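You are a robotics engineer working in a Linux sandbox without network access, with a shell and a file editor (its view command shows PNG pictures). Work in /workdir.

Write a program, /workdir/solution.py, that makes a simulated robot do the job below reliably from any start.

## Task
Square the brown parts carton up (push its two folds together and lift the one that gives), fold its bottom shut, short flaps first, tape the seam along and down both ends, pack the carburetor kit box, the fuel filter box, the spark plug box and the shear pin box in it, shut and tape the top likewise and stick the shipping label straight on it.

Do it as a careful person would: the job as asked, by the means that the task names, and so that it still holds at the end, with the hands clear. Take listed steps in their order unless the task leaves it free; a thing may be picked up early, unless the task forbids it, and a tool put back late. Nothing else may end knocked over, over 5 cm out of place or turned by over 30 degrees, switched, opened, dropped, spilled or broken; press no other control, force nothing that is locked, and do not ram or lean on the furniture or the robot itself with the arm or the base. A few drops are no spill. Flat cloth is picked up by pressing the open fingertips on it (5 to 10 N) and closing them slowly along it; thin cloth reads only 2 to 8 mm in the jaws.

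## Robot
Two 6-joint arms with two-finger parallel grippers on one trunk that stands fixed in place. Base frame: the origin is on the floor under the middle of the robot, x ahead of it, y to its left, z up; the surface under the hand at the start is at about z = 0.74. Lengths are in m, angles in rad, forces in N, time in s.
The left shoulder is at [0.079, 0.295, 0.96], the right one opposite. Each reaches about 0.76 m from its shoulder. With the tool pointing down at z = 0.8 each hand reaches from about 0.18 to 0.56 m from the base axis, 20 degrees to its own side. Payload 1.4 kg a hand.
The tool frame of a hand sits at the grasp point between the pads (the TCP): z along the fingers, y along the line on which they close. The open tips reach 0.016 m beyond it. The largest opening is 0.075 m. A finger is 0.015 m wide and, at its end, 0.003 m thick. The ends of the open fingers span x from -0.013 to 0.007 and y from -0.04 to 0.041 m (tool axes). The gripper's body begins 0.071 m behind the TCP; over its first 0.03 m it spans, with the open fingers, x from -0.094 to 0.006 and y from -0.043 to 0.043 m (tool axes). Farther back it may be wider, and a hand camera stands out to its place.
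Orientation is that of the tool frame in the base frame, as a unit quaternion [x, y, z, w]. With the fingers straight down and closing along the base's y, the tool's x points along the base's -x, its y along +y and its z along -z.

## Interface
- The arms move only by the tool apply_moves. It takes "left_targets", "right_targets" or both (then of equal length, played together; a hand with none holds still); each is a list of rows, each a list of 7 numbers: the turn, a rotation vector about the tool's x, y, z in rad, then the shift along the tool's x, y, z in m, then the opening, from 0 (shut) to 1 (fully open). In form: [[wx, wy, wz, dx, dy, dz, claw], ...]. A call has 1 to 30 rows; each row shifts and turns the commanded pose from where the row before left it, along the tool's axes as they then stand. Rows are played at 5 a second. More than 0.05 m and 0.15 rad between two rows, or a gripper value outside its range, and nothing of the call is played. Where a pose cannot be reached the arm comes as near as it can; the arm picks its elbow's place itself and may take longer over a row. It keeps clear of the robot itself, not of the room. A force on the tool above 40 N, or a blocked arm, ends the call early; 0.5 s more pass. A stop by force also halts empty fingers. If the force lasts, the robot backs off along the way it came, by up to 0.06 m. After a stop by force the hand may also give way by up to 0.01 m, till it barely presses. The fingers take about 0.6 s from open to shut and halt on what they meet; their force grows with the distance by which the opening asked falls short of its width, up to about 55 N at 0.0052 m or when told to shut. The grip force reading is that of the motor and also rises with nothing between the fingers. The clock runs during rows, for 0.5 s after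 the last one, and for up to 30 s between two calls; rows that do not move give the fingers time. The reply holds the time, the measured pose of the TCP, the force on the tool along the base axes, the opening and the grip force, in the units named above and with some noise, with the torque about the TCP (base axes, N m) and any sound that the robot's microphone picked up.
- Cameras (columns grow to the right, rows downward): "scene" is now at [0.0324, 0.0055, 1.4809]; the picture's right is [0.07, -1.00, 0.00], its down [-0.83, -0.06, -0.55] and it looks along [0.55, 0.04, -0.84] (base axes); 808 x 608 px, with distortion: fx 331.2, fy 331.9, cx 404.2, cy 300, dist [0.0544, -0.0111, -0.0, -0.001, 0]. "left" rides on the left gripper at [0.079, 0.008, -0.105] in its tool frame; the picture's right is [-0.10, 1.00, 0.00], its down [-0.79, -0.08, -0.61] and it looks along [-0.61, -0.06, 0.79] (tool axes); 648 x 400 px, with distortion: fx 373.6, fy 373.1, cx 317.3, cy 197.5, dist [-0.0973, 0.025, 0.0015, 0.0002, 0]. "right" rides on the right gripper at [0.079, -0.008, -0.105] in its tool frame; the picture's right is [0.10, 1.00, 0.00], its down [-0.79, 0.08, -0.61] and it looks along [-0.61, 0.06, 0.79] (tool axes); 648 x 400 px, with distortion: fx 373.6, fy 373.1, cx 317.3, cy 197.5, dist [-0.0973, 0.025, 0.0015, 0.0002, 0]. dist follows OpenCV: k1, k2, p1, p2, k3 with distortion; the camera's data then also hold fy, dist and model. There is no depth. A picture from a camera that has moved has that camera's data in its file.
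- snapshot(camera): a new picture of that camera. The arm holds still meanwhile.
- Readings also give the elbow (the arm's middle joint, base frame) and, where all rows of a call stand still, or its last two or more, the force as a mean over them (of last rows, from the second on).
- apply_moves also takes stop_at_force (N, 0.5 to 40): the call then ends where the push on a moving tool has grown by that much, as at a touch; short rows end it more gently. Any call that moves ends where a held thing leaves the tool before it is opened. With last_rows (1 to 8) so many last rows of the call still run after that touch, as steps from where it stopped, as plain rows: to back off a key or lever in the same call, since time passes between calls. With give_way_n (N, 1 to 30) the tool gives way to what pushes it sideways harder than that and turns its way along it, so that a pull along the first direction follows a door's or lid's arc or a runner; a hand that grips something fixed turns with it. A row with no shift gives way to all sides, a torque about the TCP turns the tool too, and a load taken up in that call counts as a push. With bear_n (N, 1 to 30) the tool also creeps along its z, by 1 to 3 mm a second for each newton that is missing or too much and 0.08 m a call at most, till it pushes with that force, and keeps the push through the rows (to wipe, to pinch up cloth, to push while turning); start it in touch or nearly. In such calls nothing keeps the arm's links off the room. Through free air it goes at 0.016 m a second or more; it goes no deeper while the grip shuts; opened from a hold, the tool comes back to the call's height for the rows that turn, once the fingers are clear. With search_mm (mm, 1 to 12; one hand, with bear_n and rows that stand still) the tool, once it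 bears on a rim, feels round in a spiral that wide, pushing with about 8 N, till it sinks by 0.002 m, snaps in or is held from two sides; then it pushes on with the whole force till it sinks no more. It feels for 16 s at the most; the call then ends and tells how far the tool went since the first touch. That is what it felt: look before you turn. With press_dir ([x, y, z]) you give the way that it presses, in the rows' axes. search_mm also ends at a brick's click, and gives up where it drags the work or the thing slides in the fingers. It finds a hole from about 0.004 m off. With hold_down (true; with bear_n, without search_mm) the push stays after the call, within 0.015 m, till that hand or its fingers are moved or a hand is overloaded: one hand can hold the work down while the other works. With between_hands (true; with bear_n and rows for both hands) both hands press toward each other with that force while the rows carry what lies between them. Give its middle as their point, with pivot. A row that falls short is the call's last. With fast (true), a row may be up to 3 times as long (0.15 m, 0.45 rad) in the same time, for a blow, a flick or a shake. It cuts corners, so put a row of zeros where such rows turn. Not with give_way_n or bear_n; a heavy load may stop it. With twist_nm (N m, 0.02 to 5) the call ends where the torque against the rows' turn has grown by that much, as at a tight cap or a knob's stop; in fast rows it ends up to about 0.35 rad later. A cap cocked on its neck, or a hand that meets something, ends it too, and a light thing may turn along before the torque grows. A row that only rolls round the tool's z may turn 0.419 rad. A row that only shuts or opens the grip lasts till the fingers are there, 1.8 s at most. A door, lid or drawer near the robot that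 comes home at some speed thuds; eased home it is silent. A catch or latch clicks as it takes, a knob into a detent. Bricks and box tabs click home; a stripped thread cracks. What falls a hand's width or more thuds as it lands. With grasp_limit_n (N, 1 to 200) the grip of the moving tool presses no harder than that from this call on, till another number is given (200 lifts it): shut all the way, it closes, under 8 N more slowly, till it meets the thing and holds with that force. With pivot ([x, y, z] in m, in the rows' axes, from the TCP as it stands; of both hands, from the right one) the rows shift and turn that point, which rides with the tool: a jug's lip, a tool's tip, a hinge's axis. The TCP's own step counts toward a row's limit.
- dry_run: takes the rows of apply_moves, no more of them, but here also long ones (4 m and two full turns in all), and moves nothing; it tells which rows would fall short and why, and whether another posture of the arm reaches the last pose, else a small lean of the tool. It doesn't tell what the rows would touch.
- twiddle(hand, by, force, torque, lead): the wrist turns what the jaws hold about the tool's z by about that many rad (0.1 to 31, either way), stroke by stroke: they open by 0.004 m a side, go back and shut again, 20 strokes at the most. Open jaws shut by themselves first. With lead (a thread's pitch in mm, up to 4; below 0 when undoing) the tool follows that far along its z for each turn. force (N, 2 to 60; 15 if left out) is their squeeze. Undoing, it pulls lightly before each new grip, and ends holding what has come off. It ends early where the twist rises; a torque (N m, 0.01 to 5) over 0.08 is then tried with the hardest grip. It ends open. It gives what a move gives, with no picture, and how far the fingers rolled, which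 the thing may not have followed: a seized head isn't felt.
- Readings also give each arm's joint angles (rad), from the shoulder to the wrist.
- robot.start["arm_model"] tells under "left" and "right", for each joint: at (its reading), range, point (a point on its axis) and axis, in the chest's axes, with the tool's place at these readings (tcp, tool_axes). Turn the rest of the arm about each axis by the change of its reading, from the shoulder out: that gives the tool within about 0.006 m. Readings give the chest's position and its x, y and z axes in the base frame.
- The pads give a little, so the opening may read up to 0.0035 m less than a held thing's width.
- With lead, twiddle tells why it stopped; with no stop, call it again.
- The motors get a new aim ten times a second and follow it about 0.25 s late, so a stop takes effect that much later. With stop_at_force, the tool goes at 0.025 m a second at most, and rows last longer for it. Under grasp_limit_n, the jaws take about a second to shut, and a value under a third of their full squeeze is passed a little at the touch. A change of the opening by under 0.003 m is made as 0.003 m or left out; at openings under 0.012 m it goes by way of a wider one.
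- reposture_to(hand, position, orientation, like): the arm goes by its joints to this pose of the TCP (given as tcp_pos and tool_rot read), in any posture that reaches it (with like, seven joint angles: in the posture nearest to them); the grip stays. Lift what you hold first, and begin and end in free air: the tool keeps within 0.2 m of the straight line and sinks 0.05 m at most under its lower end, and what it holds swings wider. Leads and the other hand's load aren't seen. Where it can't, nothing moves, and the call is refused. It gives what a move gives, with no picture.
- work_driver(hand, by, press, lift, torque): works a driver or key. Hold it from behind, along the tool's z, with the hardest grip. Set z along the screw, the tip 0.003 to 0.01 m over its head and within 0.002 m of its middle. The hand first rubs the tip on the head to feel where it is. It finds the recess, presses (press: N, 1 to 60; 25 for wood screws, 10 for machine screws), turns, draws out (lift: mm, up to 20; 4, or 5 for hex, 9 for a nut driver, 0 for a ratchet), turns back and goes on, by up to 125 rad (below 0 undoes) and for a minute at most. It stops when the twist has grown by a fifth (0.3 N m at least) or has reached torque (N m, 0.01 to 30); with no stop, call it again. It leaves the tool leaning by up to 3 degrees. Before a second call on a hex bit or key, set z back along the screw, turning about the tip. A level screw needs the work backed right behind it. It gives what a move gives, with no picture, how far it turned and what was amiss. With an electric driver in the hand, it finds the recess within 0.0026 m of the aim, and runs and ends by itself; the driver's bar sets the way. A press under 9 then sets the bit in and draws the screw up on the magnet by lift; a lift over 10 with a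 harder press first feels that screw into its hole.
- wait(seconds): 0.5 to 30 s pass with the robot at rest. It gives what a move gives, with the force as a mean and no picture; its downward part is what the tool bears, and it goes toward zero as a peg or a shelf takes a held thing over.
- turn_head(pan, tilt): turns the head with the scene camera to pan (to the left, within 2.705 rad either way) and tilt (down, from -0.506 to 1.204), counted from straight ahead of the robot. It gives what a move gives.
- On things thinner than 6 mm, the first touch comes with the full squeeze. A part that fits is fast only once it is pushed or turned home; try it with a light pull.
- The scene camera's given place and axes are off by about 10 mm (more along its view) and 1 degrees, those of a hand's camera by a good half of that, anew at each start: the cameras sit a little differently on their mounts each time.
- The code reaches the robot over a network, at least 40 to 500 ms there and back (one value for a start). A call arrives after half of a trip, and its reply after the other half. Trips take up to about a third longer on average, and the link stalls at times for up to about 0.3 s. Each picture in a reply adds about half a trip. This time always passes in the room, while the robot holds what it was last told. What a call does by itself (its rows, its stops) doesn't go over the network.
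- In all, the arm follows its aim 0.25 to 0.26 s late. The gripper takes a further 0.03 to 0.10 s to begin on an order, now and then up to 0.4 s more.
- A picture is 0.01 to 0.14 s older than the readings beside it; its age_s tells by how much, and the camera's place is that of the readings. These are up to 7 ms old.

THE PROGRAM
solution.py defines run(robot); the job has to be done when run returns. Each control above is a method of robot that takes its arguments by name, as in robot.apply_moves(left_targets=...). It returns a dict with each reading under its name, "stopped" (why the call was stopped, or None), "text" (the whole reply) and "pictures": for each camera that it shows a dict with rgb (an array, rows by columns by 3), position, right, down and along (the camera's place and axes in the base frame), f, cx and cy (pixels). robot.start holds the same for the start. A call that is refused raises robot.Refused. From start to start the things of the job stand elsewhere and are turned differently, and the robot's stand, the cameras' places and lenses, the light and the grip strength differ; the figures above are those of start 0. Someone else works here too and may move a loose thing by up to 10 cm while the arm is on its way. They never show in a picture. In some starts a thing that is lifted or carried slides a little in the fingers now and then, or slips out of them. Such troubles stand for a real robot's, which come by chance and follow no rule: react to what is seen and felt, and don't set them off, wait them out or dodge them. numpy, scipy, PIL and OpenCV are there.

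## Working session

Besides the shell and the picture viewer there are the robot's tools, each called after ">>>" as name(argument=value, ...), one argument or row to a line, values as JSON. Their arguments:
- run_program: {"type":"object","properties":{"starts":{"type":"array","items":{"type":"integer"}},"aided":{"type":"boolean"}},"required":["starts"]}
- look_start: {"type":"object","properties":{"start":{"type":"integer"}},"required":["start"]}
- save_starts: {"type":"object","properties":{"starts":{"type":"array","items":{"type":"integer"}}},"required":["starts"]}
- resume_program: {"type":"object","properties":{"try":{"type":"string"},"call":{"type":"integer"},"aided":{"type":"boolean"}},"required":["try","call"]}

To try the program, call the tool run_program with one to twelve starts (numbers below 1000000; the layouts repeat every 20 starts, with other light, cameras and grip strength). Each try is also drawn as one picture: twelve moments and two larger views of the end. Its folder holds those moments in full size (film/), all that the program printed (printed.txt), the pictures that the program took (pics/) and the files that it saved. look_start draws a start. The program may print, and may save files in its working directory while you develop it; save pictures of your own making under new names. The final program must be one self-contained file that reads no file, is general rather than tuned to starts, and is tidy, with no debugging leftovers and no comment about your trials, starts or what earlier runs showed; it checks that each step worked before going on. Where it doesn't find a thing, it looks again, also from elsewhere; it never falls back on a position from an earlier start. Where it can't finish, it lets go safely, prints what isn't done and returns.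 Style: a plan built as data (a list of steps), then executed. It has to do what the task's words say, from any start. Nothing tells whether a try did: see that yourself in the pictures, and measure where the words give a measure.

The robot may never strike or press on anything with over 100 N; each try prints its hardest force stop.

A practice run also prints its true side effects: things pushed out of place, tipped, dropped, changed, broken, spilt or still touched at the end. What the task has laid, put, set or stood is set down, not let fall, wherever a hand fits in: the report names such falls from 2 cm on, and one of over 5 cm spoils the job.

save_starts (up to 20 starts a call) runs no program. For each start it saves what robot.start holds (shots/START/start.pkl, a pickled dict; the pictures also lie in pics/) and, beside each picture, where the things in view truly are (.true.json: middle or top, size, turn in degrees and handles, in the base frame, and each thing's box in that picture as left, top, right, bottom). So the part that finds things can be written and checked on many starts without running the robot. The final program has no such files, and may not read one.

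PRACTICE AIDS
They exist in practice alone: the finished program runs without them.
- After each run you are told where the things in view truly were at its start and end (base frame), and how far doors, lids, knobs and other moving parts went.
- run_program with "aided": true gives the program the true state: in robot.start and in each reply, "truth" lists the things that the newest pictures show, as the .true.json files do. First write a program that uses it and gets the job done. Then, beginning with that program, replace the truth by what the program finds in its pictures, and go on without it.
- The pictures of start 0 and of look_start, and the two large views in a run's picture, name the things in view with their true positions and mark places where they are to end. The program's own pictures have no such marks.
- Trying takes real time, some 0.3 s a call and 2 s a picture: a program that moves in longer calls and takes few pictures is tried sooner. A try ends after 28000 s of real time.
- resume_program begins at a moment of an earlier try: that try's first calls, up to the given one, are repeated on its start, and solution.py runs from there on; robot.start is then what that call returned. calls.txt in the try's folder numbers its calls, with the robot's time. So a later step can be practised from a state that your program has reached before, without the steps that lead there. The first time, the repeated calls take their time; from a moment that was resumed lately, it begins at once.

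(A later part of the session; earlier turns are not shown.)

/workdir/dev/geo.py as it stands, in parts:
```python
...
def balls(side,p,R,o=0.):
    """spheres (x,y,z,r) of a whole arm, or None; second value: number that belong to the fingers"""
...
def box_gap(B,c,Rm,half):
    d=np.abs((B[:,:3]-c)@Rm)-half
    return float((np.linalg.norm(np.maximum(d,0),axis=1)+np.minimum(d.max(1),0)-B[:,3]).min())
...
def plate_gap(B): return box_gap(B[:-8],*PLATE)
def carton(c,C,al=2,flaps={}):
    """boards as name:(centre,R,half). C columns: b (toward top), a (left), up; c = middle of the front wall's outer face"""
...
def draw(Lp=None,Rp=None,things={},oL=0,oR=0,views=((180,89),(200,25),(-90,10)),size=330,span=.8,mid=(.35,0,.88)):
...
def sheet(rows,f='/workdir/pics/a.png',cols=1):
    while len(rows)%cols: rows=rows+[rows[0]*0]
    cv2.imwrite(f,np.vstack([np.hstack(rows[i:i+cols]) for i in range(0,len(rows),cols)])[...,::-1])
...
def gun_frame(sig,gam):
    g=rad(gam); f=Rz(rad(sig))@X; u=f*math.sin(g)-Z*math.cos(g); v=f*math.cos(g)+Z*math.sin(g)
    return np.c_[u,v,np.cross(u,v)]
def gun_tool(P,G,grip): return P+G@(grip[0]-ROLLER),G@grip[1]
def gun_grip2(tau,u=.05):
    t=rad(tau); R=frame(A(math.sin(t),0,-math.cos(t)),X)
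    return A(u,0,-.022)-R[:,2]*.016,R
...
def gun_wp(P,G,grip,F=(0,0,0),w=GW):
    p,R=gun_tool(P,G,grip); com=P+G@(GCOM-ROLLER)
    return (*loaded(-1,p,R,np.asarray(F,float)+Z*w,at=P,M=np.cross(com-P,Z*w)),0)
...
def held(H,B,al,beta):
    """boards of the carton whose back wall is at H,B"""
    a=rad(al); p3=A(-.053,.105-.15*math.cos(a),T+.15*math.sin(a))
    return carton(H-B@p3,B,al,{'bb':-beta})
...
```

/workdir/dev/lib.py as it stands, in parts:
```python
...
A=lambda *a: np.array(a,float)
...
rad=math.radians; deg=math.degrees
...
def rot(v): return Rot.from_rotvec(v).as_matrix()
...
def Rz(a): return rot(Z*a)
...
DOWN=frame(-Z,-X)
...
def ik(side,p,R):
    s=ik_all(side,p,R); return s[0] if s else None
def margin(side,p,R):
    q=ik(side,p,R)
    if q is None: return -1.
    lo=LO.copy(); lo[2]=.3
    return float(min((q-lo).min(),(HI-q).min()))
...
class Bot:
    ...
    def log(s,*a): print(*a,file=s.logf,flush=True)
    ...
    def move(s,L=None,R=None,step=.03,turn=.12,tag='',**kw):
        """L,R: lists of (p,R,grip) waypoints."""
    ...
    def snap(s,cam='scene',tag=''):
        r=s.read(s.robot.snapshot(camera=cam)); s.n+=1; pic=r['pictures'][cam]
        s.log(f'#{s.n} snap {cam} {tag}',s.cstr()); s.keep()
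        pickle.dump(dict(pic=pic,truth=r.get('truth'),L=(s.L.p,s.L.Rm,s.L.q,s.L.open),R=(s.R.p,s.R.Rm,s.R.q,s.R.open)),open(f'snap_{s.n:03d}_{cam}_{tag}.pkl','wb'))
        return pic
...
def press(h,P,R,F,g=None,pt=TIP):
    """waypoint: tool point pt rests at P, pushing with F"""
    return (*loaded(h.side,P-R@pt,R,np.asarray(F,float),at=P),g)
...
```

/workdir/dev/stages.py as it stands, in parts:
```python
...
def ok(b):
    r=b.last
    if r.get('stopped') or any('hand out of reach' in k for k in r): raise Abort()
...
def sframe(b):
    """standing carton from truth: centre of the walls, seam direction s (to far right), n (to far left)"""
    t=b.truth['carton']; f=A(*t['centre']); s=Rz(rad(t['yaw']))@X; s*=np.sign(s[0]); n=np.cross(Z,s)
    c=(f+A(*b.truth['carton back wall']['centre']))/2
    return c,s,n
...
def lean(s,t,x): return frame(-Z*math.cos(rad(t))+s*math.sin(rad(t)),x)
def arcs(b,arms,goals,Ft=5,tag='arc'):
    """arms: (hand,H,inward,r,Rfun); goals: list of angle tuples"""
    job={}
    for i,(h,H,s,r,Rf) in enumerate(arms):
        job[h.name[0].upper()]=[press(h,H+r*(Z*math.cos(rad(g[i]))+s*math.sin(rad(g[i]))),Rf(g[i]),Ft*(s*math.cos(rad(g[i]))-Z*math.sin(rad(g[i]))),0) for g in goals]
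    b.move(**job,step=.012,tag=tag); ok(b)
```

```bash
cd /workdir; dev/see 50 4 .55
```

```text
resumed /workdir/runs/034_start8/state.pkl 53.8 53.8 0.0006
#1  L 301,276,1081 e1,-4,1 F2,1,4 o0   | C[385,174,1097]y155t136 bbf-36 lw98 rw98
#2  R 272,-91,996 e-4,-6,-9 F0,-2,-3 o3   | C[427,-17,873]y118t85 bbf-36 lw88 rw88
#3  R 280,-82,976 e5,3,12 F1,1,7 o3   | C[445,-7,869]y118t90 bbf-34 btf-2.5 lw86 rw86
#4  R 304,-74,979 e2,4,4 F-5,-2,-2 o3   | C[441,-10,869]y118t90 bbf-2.1 lw87 rw87
#5 snap scene  C[441,-10,869]y118t90 bbf-2.1 lw87 rw87
#6  R 295,-133,1040 e1,0,1 F3,3,4 o60   | C[443,-9,869]y118t90 bbf-16 lw86 rw86
#7 snap scene  C[443,-9,869]y118t90 bbf-16 lw86 rw86
#8  L 288,74,986 e2,-6,5 F0,1,1 o0 R 421,-190,982 e0,-2,2 F-6,1,-2 o0   | C[443,-9,869]y118t90 bbf-16 lw86 rw86
#9 arc L 303,47,987 e-4,1,-1 F-3,3,-2 o0 R 404,-154,981 e5,-4,-2 F5,-1,1 o0   | C[444,-10,869]y118t90 bbf-16 lbf3.7 lw86 rbf3.5 rw86
#10 arc L 318,18,972 e-6,2,9 F-3,5,3 o0 R 390,-127,969 e11,-9,9 F-1,-4,2 o0   | C[446,-13,869]y118t90 bbf-16 lbf39 lw86 rbf48 rw86
#11 arc L 322,6,950 e5,-12,35 F-4,6,10 o0 R 384,-111,944 e1,6,27 F-1,-2,8 o0   | C[445,-13,869]y118t90 bbf-18 fbf-3.7 lbf72 lw86 rbf82 rw86
#12 snap scene  C[445,-13,869]y118t90 bbf-18 fbf-3.7 lbf72 lw86 rbf82 rw86
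#13 arc L 316,18,902 e14,-23,17 F-2,1,1 o0 R 383,-111,933 e0,10,21 F-2,0,5 o0   | C[445,-11,869]y117t90 bbf-18 fbf-2.2 lbf88 lw88 rbf154 rw88
#14 snap left  C[445,-11,869]y117t90 bbf-18 fbf-2.2 lbf88 lw88 rbf154 rw88
#15 arc L 324,12,962 e2,-4,0 F0,-1,-1 o0 R 383,-110,934 e-1,3,7 F-1,0,2 o0   | C[445,-11,869]y117t90 bbf-18 lbf88 lw88 rbf81 rw88
#16 arc L 322,11,931 e3,-5,13 F-3,3,3 o0 R 383,-110,933 e-1,6,13 F0,1,4 o0   | C[445,-11,869]y117t90 bbf-18 fbf-2.3 lbf89 lw88 rbf116 rw88
#17 arc L 313,24,896 e22,-35,18 F1,-2,4 o0 R 383,-110,930 e0,10,19 F-1,1,5 o0   | C[445,-11,869]y117t90 bbf-18 fbf-1.7 lbf91 lw87 rbf166 rw87
#18 snap left  C[445,-11,869]y117t90 bbf-18 fbf-1.7 lbf91 lw87 rbf166 rw87
#19 arc L 324,12,962 e3,-4,0 F3,-3,1 o0 R 383,-109,932 e-1,3,5 F1,1,1 o0   | C[445,-11,869]y117t90 bbf-18 lbf91 lw87 rbf94 rw87
#20 arc L 323,12,929 e4,-4,11 F-4,5,2 o0 R 383,-110,931 e0,6,11 F-1,1,3 o0   | C[446,-11,869]y117t90 bbf-18 fbf-1.9 lbf91 lw87 rbf120 rw87
#21 arc L 300,42,888 e23,-37,11 F8,-9,4 o0 R 378,-107,930 e-5,14,19 F-3,3,3 o0   | C[433,6,869]y116t90 bbf-18 lbf91 lw87 rbf168 rw88
#22 snap left  C[433,6,869]y116t90 bbf-18 lbf91 lw87 rbf168 rw88
#23 arc L 325,10,963 e4,-6,1 F5,-4,2 o0 R 378,-106,934 e-6,7,8 F1,2,3 o0   | C[434,6,869]y116t90 bbf-18 lbf86 lw88 rbf96 rw88
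#24 arc L 323,11,925 e3,-5,7 F-5,4,-2 o0 R 378,-106,934 e-5,9,14 F1,1,4 o0   | C[435,7,869]y115t90 bbf-18 fbf-1.6 lbf85 lw88 rbf112 rw88
#25 snap scene  C[435,7,869]y115t90 bbf-18 fbf-1.6 lbf85 lw88 rbf112 rw88
```

View /workdir/pics/a.png

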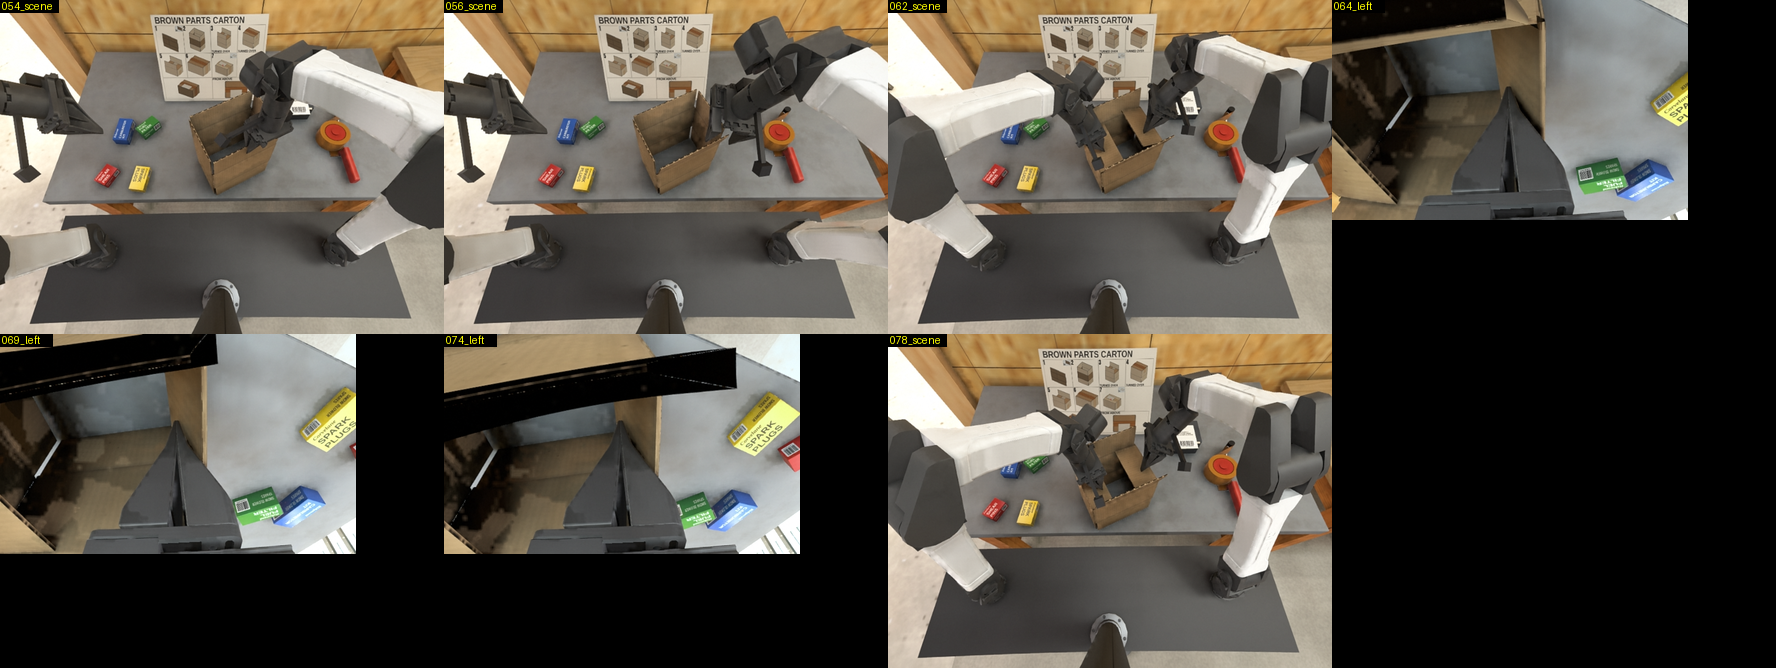

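```bash
cd /workdir
cat > dev/opt.py <<'E'
from geo import *
from scipy.optimize import minimize
def standing(c,sig,up='b',flaps={},z0=.74):
    """boards of a square carton standing at c; flaps: near/far (short), back/front (long) angles of the upper flaps"""
    s=Rz(rad(sig))@X; n=np.cross(Z,s); zc=z0+(.128 if up=='b' else .0567)
    C=np.c_[-Z,s,-n]; fl={'rb':flaps.get('near',0),'lb':flaps.get('far',0),'bb':flaps.get('back',0),'fb':flaps.get('front',0)}
    bd=carton(A(c[0],c[1],zc)+n*(.075+T),C,90,fl)
    if up!='b': bd={k:v for k,v in bd.items() if k[-1]!='t' or k in('front','left','right')}
    return bd,A(c[0],c[1],zc),s,n
def soft(s,k=6): s=np.array(s); m=s.min(); return -m+np.log(np.exp(-k*(s-m)).sum())/k
def solve(f,v0,bounds,it=40):
    lo,hi=np.array(bounds,float).T
    r=minimize(lambda w:soft(f(lo+(hi-lo)*w)),(np.array(v0)-lo)/(hi-lo),bounds=[(0,1)]*len(lo),method='L-BFGS-B',options=dict(maxiter=it,eps=1e-3))
    return lo+(hi-lo)*r.x,-r.fun
def tool(h,t,r):
    """heading, tilt, roll (0: camera below/behind)"""
    return Rz(rad(h))@rot(Y*rad(-t))@DOWN@Rz(rad(r))
class HL: side=1
class HR: side=-1
E
cat > /tmp/t4.py <<'E'
import sys; sys.path.insert(0,'/workdir/dev')
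from opt import *
def path(c,s,top):
    r=.012; e=.109+r
    return [(c+s*e+Z*(top-.055),10,-s*4),(c+s*e+Z*top,12,-s*4),(c+s*.109+Z*(top+r),20,-Z*8),(c+Z*(top+r),25,-Z*8),(c-s*.109+Z*(top+r),45,-Z*8),(c-s*e+Z*top,55,s*4),(c-s*e+Z*(top-.055),55,s*4),(c-s*e+Z*(top-.055),30,s*4)]
for tau in (10,20,30):
  g=gun_grip2(tau)
  for sig in (-35,-45,-55,-65):
    row=[]
    for cx,cy in ((.38,-.04),(.38,0),(.41,-.04),(.41,0),(.44,-.04),(.44,0)):
        m=9;pg=9
        for top in (.851,.925):
            for P,ga,F in path(A(cx,cy,0),Rz(rad(sig))@X,top):
                G=gun_frame(sig,ga); p,R=gun_tool(P,G,g)
                if ik(-1,p,R) is None: m=-1; continue
                w=gun_wp(P,G,g,F); m=min(m,margin(-1,p,R),margin(-1,*w[:2])); B,_=balls(-1,*w[:2],.02)
                if B is not None: pg=min(pg,plate_gap(B))
        row.append(f'{m:5.2f}/{pg*1e3:3.0f}')
    print(tau,sig,*row)
E
python3 /tmp/t4.py
```

```text
10 -35  0.36/ 41  0.44/ 43  0.33/ 48  0.41/ 49  0.31/ 66  0.39/ 68
10 -45  0.52/ 42  0.52/ 44  0.50/ 49  0.59/ 51  0.48/ 68  0.57/ 70
10 -55  0.41/ 44  0.40/ 46  0.48/ 55  0.47/ 58  0.55/ 76  0.53/ 78
10 -65  0.29/ 51  0.29/ 53  0.36/ 67  0.34/ 69  0.42/ 90  0.40/ 92
20 -35  0.48/ 58  0.49/ 60  0.57/ 59  0.57/ 60  0.65/ 66  0.64/ 68
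20 -45  0.37/ 60  0.37/ 62  0.44/ 61  0.44/ 62  0.52/ 69  0.50/ 71
20 -55  0.27/ 63  0.26/ 65  0.33/ 65  0.32/ 67  0.39/ 77  0.38/ 79
20 -65  0.17/ 67  0.17/ 70  0.22/ 75  0.21/ 77  0.28/ 90  0.24/ 93
30 -35  0.35/ 78  0.36/ 79  0.42/ 78  0.42/ 79  0.50/ 78  0.49/ 80
30 -45  0.26/ 81  0.26/ 83  0.32/ 80  0.32/ 82  0.38/ 82  0.37/ 84
30 -55  0.19/ 85 -0.00/ 87  0.23/ 84  0.23/ 87  0.28/ 89  0.27/ 92
30 -65 -1.00/ 91 -1.00/121 -1.00/ 94 -1.00/131 -1.00/103 -1.00/146
```

```bash
cd /workdir; cat > /tmp/t5.py <<'E'
import sys; sys.path.insert(0,'/workdir/dev')
from opt import *
c0=(.40,-.02); sig=-50
def wps(v,a,up):
    out=[]; bd,c,s,n=standing(c0,sig,up,dict(near=90,far=90,back=a,front=a)); ds=v[-1]
    for i,(h,d) in enumerate(((HL,-n),(HR,n))):
        w=v[6*i:6*i+6]; u=a/90; R=tool(*(w[:3]*(1-u)+w[3:]*u)); H=c-d*.0787+Z*.053+s*ds
        er=Z*math.cos(rad(a))+d*math.sin(rad(a)); et=d*math.cos(rad(a))-Z*math.sin(rad(a)); P=H+er*.052-et*.004
        out.append((at(P,R,0),press(h,P,R,6*et,0) if ik(h.side,*at(P,R)[:2]) is not None else None,et))
    return out,bd
def f(v,show=False):
    S=[]
    for up in 'bt':
      for a in (0,45,90):
        (l,r),bd=wps(v,a,up)
        if l[1] is None or r[1] is None: return [-5]
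        Bs=[];t=[]
        for side,w in ((1,l),(-1,r)):
            B,nf=balls(side,*w[0][:2]); Bs.append(B); far=np.linalg.norm(B[:,:3]-(w[0][0]+w[0][1]@TIP),axis=1)>.045
            t+=[min(margin(side,*w[0][:2]),margin(side,*w[1][:2]))/.4,min(box_gap(B[far],*b) for b in bd.values())/.012,plate_gap(B)/.05]
        t.append(gap(Bs[0][::2],Bs[1][::2])/.05); S+=t
        if show: print(up,a,np.round(t,1))
    return S
v,sc=solve(f,[-80,55,0,-80,45,0,40,45,0,40,35,0,-.03],[(-150,0),(0,90),(-100,100)]*2+[(-20,110),(0,90),(-100,100)]*2+[(-.07,.05)])
print(sc,np.round(v,2).tolist()); f(v,True)
sheet([draw(*[w[0] for w in wps(v,a,'b')[0]],wps(v,a,'b')[1],size=260,mid=(.35,0,.95)) for a in (0,90)],cols=2)
E
time python3 /tmp/t5.py
```

```text
0.8064640697553846 [-94.0, 56.3, -6.75, -93.78, 44.4, -42.01, 42.91, 43.07, -2.64, 78.17, 40.21, -49.67, -0.03]
b 0 [1.3 1.3 5.9 2.3 1.5 3.  2.7]
b 45 [1.5 2.6 5.  2.5 2.7 4.  1.7]
b 90 [1.8 1.9 4.3 1.6 2.  3.8 1. ]
t 0 [1.3 1.3 5.4 1.7 1.5 1.7 2.7]
t 45 [1.7 2.6 4.4 2.  2.7 3.  1.7]
t 90 [2.1 1.9 3.7 1.6 2.  2.7 1. ]
real	0m13.291s
user	0m14.288s
sys	0m0.083s
```

View /workdir/pics/a.png

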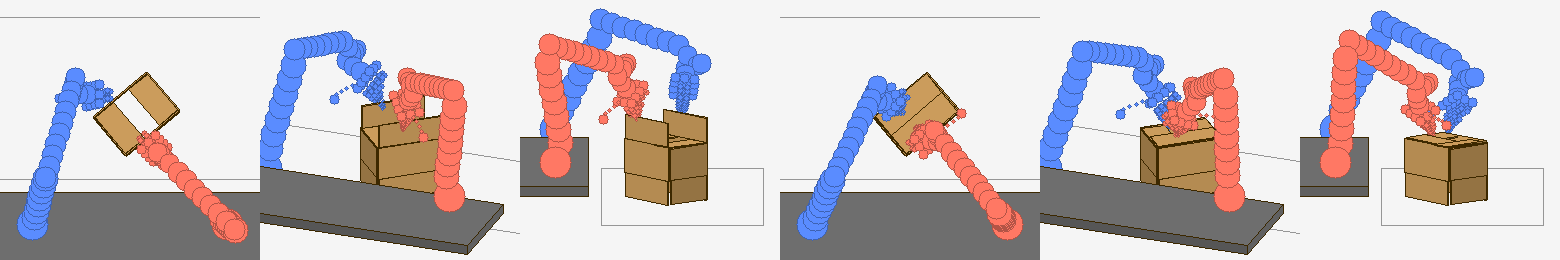

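```bash
cd /workdir; sed -i 's/^from geo import \*/from opt import */' dev/stages.py; cat >> dev/stages.py <<'E'
def long_flaps(b,upto=(0,15,30,45,60,75,90)):
    L,R=b.L,b.R; c,s,n=sframe(b)
    if s[1]>0 and s[0]<.5: s,n=-s,-n
    HL=c+n*.083+Z*.053-s*.03; HR=c-n*.083+Z*.053-s*.03
    fL=lambda a:tool(-97,np.interp(a,[0,90],[56,44]),np.interp(a,[0,90],[-7,-42]))
    fR=lambda a:tool(np.interp(a,[0,90],[35,70]),np.interp(a,[0,90],[43,40]),np.interp(a,[0,90],[-3,-50]))
    arms=[(L,HL,-n,.052,fL),(R,HR,n,.052,fR)]
    b.move(L=[at(HL+n*.03+Z*.125,fL(0),0),at(HL+n*.03+Z*.05,fL(0),0)],R=[at(HR-n*.055+Z*.11,fR(0),0),at(HR-n*.05+Z*.045,fR(0),0)]); ok(b); b.snap('scene')
    arcs(b,arms,[(0,-10)],2)
    for a in upto[1:]: arcs(b,arms,[(a,a)],6)
    b.snap('scene')
E
cat > solution.py <<'E'
import sys; sys.path.insert(0,'/workdir/dev')
from stages import *
def run(robot):
    b=Bot(robot); L,R=b.L,b.R
    try:
        c,s,n=sframe(b); s*=-np.sign(s[1]); n=np.cross(Z,s); c=c-n*.02
        HL=c-s*.108+Z*.049; HR=c+s*.108+Z*.049
        f=lambda d:(lambda a:lean(d,np.interp(a,[0,90,150],[35,22,3]),-n))
        fR=lambda g:aim(np.interp(g,[0,90],[80,95]),np.interp(g,[0,90],[40,28]),-X)
        arms=[(L,HL,s,.05,f(s)),(R,HR,-s,.05,fR)]
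        for g in (100,108,116,124):
            arcs(b,arms,[(90,g)],6)
            if b.truth['carton left bottom flap']['now']>118: break
        b.move(L=[at(HL+s*.04+Z*.05,f(s)(60)),at(HL+s*.03+Z*.11,f(s)(0))],R=[at(HR-s*.04+Z*.05,fR(60)),at(HR-s*.02+Z*.11,fR(0))],step=.02); ok(b); b.snap('scene')
        long_flaps(b)
    except Abort: b.snap('scene')
E
tail -1 runs/037_start8/calls.txt
```

```text
63 93.8 s snapshot
```

>>> resume_program(
  try="037_start8",
  call=63,
  aided=true,
)

```text
start 8: the program ran to its end; ended at 111 s after 14 calls; force stops 0; side effects: parcel back is still touched; parcel back bottom is still touched; parcel front bottom is still touched; picture: runs/038_start8/film.png
truly, at the start (base frame, m): brown parts carton middle [0.43, 0.015, 0.742], turned -90.0 degrees; carburetor kit box middle [0.516, 0.378, 0.757], turned -5.0 degrees; brown parts carton inside top [0.383, 0.015, 0.818], turned -90.0 degrees; fuel filter box middle [0.53, 0.284, 0.761], turned -42.0 degrees; spark plug box middle [0.313, 0.286, 0.753], turned 172.0 degrees; shear pin box middle [0.327, 0.404, 0.755], turned -26.0 degrees; shipping label middle [0.6, -0.305, 0.815], turned -90.0 degrees; brown parts carton back bottom flap middle [0.339, -0.135, 0.751], turned to 0.0 degrees (shut 90.0, open 0.0); brown parts carton front bottom flap middle [0.339, 0.015, 0.742], turned to 0.0 degrees (shut 90.0, open 0.0); brown parts carton left bottom flap middle [0.343, 0.045, 0.748], turned to 0.0 degrees (shut 90.0, open 0.0); brown parts carton back wall middle [0.43, -0.135, 0.751], turned to 178.0 degrees (shut 90.0, open 0.0); brown parts carton left wall middle [0.43, 0.045, 0.748], turned to 2.0 degrees (shut 90.0, open 0.0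); brown parts carton left top flap middle [0.517, 0.045, 0.748], turned to 0.0 degrees (shut 90.0, open 0.0); brown parts carton back top flap middle [0.521, -0.135, 0.751], turned to 0.0 degrees (shut 90.0, open 0.0); brown parts carton front top flap middle [0.521, 0.015, 0.742], turned to 0.0 degrees (shut 90.0, open 0.0)
truly, at the end (base frame, m): brown parts carton middle [0.442, 0.011, 0.869], turned 114.0 degrees; carburetor kit box middle [0.516, 0.378, 0.757], turned -5.0 degrees; brown parts carton inside top [0.372, -0.02, 0.916], turned 114.0 degrees; fuel filter box middle [0.53, 0.284, 0.761], turned -42.0 degrees; spark plug box middle [0.313, 0.286, 0.753], turned 172.0 degrees; shear pin box middle [0.327, 0.404, 0.755], turned -26.0 degrees; shipping label middle [0.6, -0.305, 0.815], turned -90.0 degrees; brown parts carton back bottom flap middle [0.305, -0.048, 0.96], turned to 6.3 degrees (shut 90.0, open 0.0); brown parts carton front bottom flap middle [0.439, 0.009, 0.96], turned to 5.1 degrees (shut 90.0, open 0.0); brown parts carton back wall middle [0.301, -0.05, 0.869], turned to 90.4 degrees (shut 90.0, open 0.0); brown parts carton right bottom flap middle [0.344, 0.043, 0.914], turned to 96.1 degrees (shut 90.0, open 0.0); brown parts carton left bottom flap middle [0.401, -0.087, 0.936], turned to 62.0 degrees (shut 90.0, open 0.0); brown parts carton right wall middle [0.328, 0.078, 0.869], turned to 89.6 degrees (shut 90.0, open 0.0); brown parts carton back top flap middle [0.298, -0.051, 0.778], turned to -4.1 degrees (shut 90.0, open 0.0); brown parts carton left wall middle [0.414, -0.118, 0.869], turned to 89.6 degrees (shut 90.0, open 0.0); brown parts carton front top flap middle [0.438, 0.009, 0.778], turned to 6.2 degrees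 (shut 90.0, open 0.0)
truly, parts that move: brown parts carton back bottom flap turns from 90 (shut) to 0 (open) degrees: 0 at the start, -38.7 to 6.8 on the way, 6.3 at the end; brown parts carton front bottom flap turns from 90 (shut) to 0 (open) degrees: 0 at the start, -3.7 to 5.2 on the way, 5.1 at the end; brown parts carton left bottom flap turns from 90 (shut) to 0 (open) degrees: 0 at the start, 0 to 121.1 on the way, 62 at the end; brown parts carton back wall turns from 90 (shut) to 0 (open) degrees: 178 at the start, 45 to 178 on the way, 90.4 at the end; brown parts carton left wall turns from 90 (shut) to 0 (open) degrees: 2 at the start, 2 to 135 on the way, 89.6 at the end; brown parts carton left top flap turns from 90 (shut) to 0 (open) degrees: 0 at the start, -1.1 to 0 on the way, -1.1 at the end; brown parts carton back top flap turns from 90 (shut) to 0 (open) degrees: 0 at the start, -4.1 to 0.7 on the way, -4.1 at the end; brown parts carton front top flap turns from 90 (shut) to 0 (open) degrees: 0 at the start, 0 to 6.2 on the way, 6.2 at the end
```

```bash
cd /workdir; dev/see 50 3 .6
```

```text
resumed /workdir/runs/037_start8/state.pkl 93.7 93.8 0.0003
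#1 arc L 318,27,920 e7,-13,7 F3,-3,2 o0 R 376,-100,922 e3,6,18 F4,0,6 o0   | C[436,9,869]y115t90 bbf-18 lbf110 lw87 rbf124 rw87
#2 arc L 318,27,920 e7,-13,7 F2,-2,1 o0 R 376,-101,916 e1,9,18 F0,1,5 o0   | C[436,9,869]y115t90 bbf-18 lbf121 lw87 rbf124 rw87
#3  L 312,43,1040 e2,-4,-1 F-1,0,-1 o0 R 382,-122,1034 e0,0,-6 F-1,1,-4 o0   | C[435,8,869]y114t90 bbf-18 lbf62 lw87 rbf96 rw87
#4 snap scene  C[435,8,869]y114t90 bbf-18 lbf62 lw87 rbf96 rw87
#5  L 459,61,977 e2,-5,-4 F2,-2,0 o0 R 223,-54,984 e2,0,5 F-1,2,2 o0   | C[435,8,869]y114t90 bbf-18 lbf62 lw87 rbf96 rw87
#6 snap scene  C[435,8,869]y114t90 bbf-18 lbf62 lw87 rbf96 rw87
#7 arc L 428,49,981 e10,0,-2 F1,2,-1 o0 R 263,-37,989 e-4,-6,-4 F-3,-3,-1 o0   | C[439,9,869]y114t90 bbf-9.0 lbf62 lw87 rbf96 rw87
#8 arc L 418,45,981 e34,5,3 F3,3,0 o0 R 277,-33,982 e-23,-12,-16 F-7,-3,0 o0   | C[435,7,869]y114t90 bbf6.6 fbf4.6 lbf62 lw89 rbf96 rw89
#9 arc L 417,44,979 e43,5,12 F10,3,3 o0 R 279,-34,968 e-28,-12,-15 F-11,-7,0 o0   | C[436,8,869]y114t90 bbf6.7 fbf4.5 ftf2.1 lbf62 lw89 rbf96 rw89
#10 arc L 419,42,968 e50,3,14 F12,3,4 o0 R 281,-34,957 e-30,-10,-8 F-9,-6,3 o0   | C[438,8,869]y113t90 bbf6.8 fbf4.3 ftf3.2 lbf62 lw89 rbf96 rw89
#11 arc L 420,41,958 e52,2,19 F9,3,5 o0 R 281,-35,941 e-29,-7,-3 F-9,-5,5 o0   | C[438,8,869]y114t90 bbf4.7 fbf4.4 ftf2.9 lbf62 lw89 rbf96 rw89
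#12 arc L 420,42,955 e49,2,31 F11,5,11 o0 R 283,-38,932 e-24,-6,8 F-9,-2,12 o0   | C[437,8,869]y114t90 bbf6.2 fbf5.2 ftf2.1 lbf62 lw90 rbf96 rw90
#13 arc L 428,47,953 e50,5,42 F8,7,13 o0 R 288,-39,929 e-12,-2,25 F-10,-5,18 o0   | C[442,11,869]y114t90 bbf6.3 btf-4.1 fbf5.1 ftf6.2 lbf62 lw90 rbf96 rw90
#14 snap scene  C[442,11,869]y114t90 bbf6.3 btf-4.1 fbf5.1 ftf6.2 lbf62 lw90 rbf96 rw90
```

View /workdir/pics/a.png

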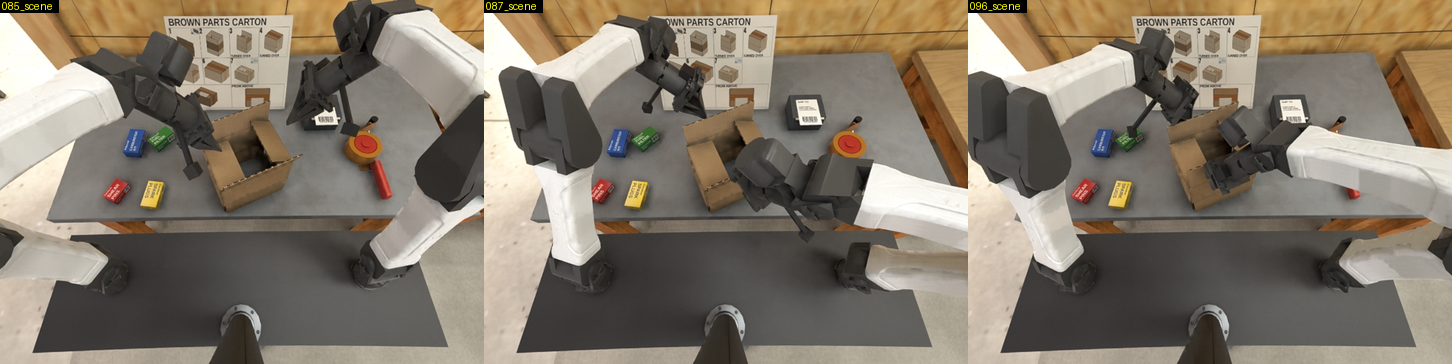

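```bash
cd /workdir
cat > /tmp/t6.py <<'E'
import sys; sys.path.insert(0,'/workdir/dev')
from opt import *
c0=(.40,-.02); sig=-50
def wps(v,a,up):
    out=[]; bd,c,s,n=standing(c0,sig,up,dict(near=a,far=a,back=-10 if up=='b' else 0))
    for i,(h,d) in enumerate(((HL,s),(HR,-s))):
        w=v[9*i:9*i+9].reshape(3,3); R=tool(*[np.interp(a,[0,90,160],w[:,k]) for k in range(3)]); H=c-d*.105+Z*.049+n*v[-1]
        er=Z*math.cos(rad(a))+d*math.sin(rad(a)); et=d*math.cos(rad(a))-Z*math.sin(rad(a)); P=H+er*.05-et*.007
        out.append((at(P,R,0),press(h,P,R,5*et,0) if ik(h.side,*at(P,R)[:2]) is not None else None,et))
    return out,bd
def f(v,show=False):
    S=[]
    for up,a in (('b',0),('b',45),('b',90),('b',125),('b',160),('t',0),('t',90),('t',130)):
        (l,r),bd=wps(v,a,up)
        if l[1] is None or r[1] is None: return [-5]
        Bs=[];t=[]
        for side,w in ((1,l),(-1,r)):
            B,nf=balls(side,*w[0][:2]); Bs.append(B); far=np.linalg.norm(B[:,:3]-(w[0][0]+w[0][1]@TIP),axis=1)>.03
            t+=[min(margin(side,*w[0][:2]),margin(side,*w[1][:2]))/.3,min(box_gap(B,*bd[k]) for k in('fb','bb'))/.015,1.5+min(box_gap(B[far],*bd[k]) for k in('lb','rb','left','right'))/.005]
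        t.append(gap(Bs[0][::2],Bs[1][::2])/.05); S+=t
        if show: print(up,a,np.round(t,1))
    return S
for v0 in ([-50,35,0,-50,25,0,-50,5,0,80,40,0,90,28,-50,60,10,-30,0],[-50,35,0,-50,25,0,-50,5,0,80,40,0,90,28,-120,60,10,-90,0]):
    v,sc=solve(f,v0,[(-150,50),(-20,90),(-180,180)]*3+[(-20,160),(-20,90),(-180,180)]*3+[(-.04,.04)],30)
    print(sc,np.round(v,2).tolist()); f(v,True)
E
time python3 /tmp/t6.py
```

```text
0.5254257795216218 [-50.01, 35.09, -0.15, -27.05, 73.2, -20.93, -50.9, 19.56, -0.29, 77.02, 40.79, 0.68, 100.06, 37.39, 21.84, 68.25, 22.33, -12.81, 0.0]
b 0 [3.  3.9 1.8 1.8 3.2 1.5 2.9]
b 45 [2.5 3.5 6.6 1.4 3.  5.5 2.4]
b 90 [1.2 1.6 2.5 1.3 1.4 6.2 2.1]
b 125 [2.5 1.4 1.6 2.2 1.2 3.9 1.2]
b 160 [2.5 1.6 1.  2.5 0.9 0.9 0.7]
t 0 [2.8 3.9 1.8 2.7 2.8 1.5 2.9]
t 90 [1.  1.2 2.5 2.1 1.4 6.2 2.1]
t 130 [2.3 1.4 1.5 3.1 0.9 3.5 1. ]
-0.6326421924703328 [-50.0, 35.01, 0.0, -54.09, 28.9, -5.7, -47.55, 11.69, -42.83, 47.0, 38.19, 89.54, 160.0, -15.32, -180.0, -20.0, -20.0, 69.85, -0.04]
b 0 [3.  2.7 1.8 3.  0.9 1.7 2.8]
b 45 [ 2.9  2.2  5.  -0.1  1.2  3.   0.5]
b 90 [2.9 1.2 7.  1.4 1.1 6.9 0.1]
b 125 [ 2.3  0.7  4.5 -0.2  1.2  6.6 -0.4]
b 160 [ 1.9  1.   0.8  0.2  0.7 -0.4  1.6]
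t 0 [2.7 1.8 1.8 3.3 0.6 1.7 2.8]
t 90 [3.5 0.6 7.  2.2 0.6 6.9 0.1]
t 130 [ 3.2 -0.   4.   0.1 -0.1  5.6 -0.3]
real	0m48.116s
user	0m53.574s
sys	0m0.099s
```

```bash
cd /workdir; ls; wc -l dev/*.py
```

```text
__pycache__
dev
pics
runs
shots
solution.py
start0
  129 dev/geo.py
   20 dev/kin0.py
  215 dev/lib.py
   14 dev/mont.py
   19 dev/opt.py
   22 dev/ortho.py
   73 dev/stages.py
  492 total
```

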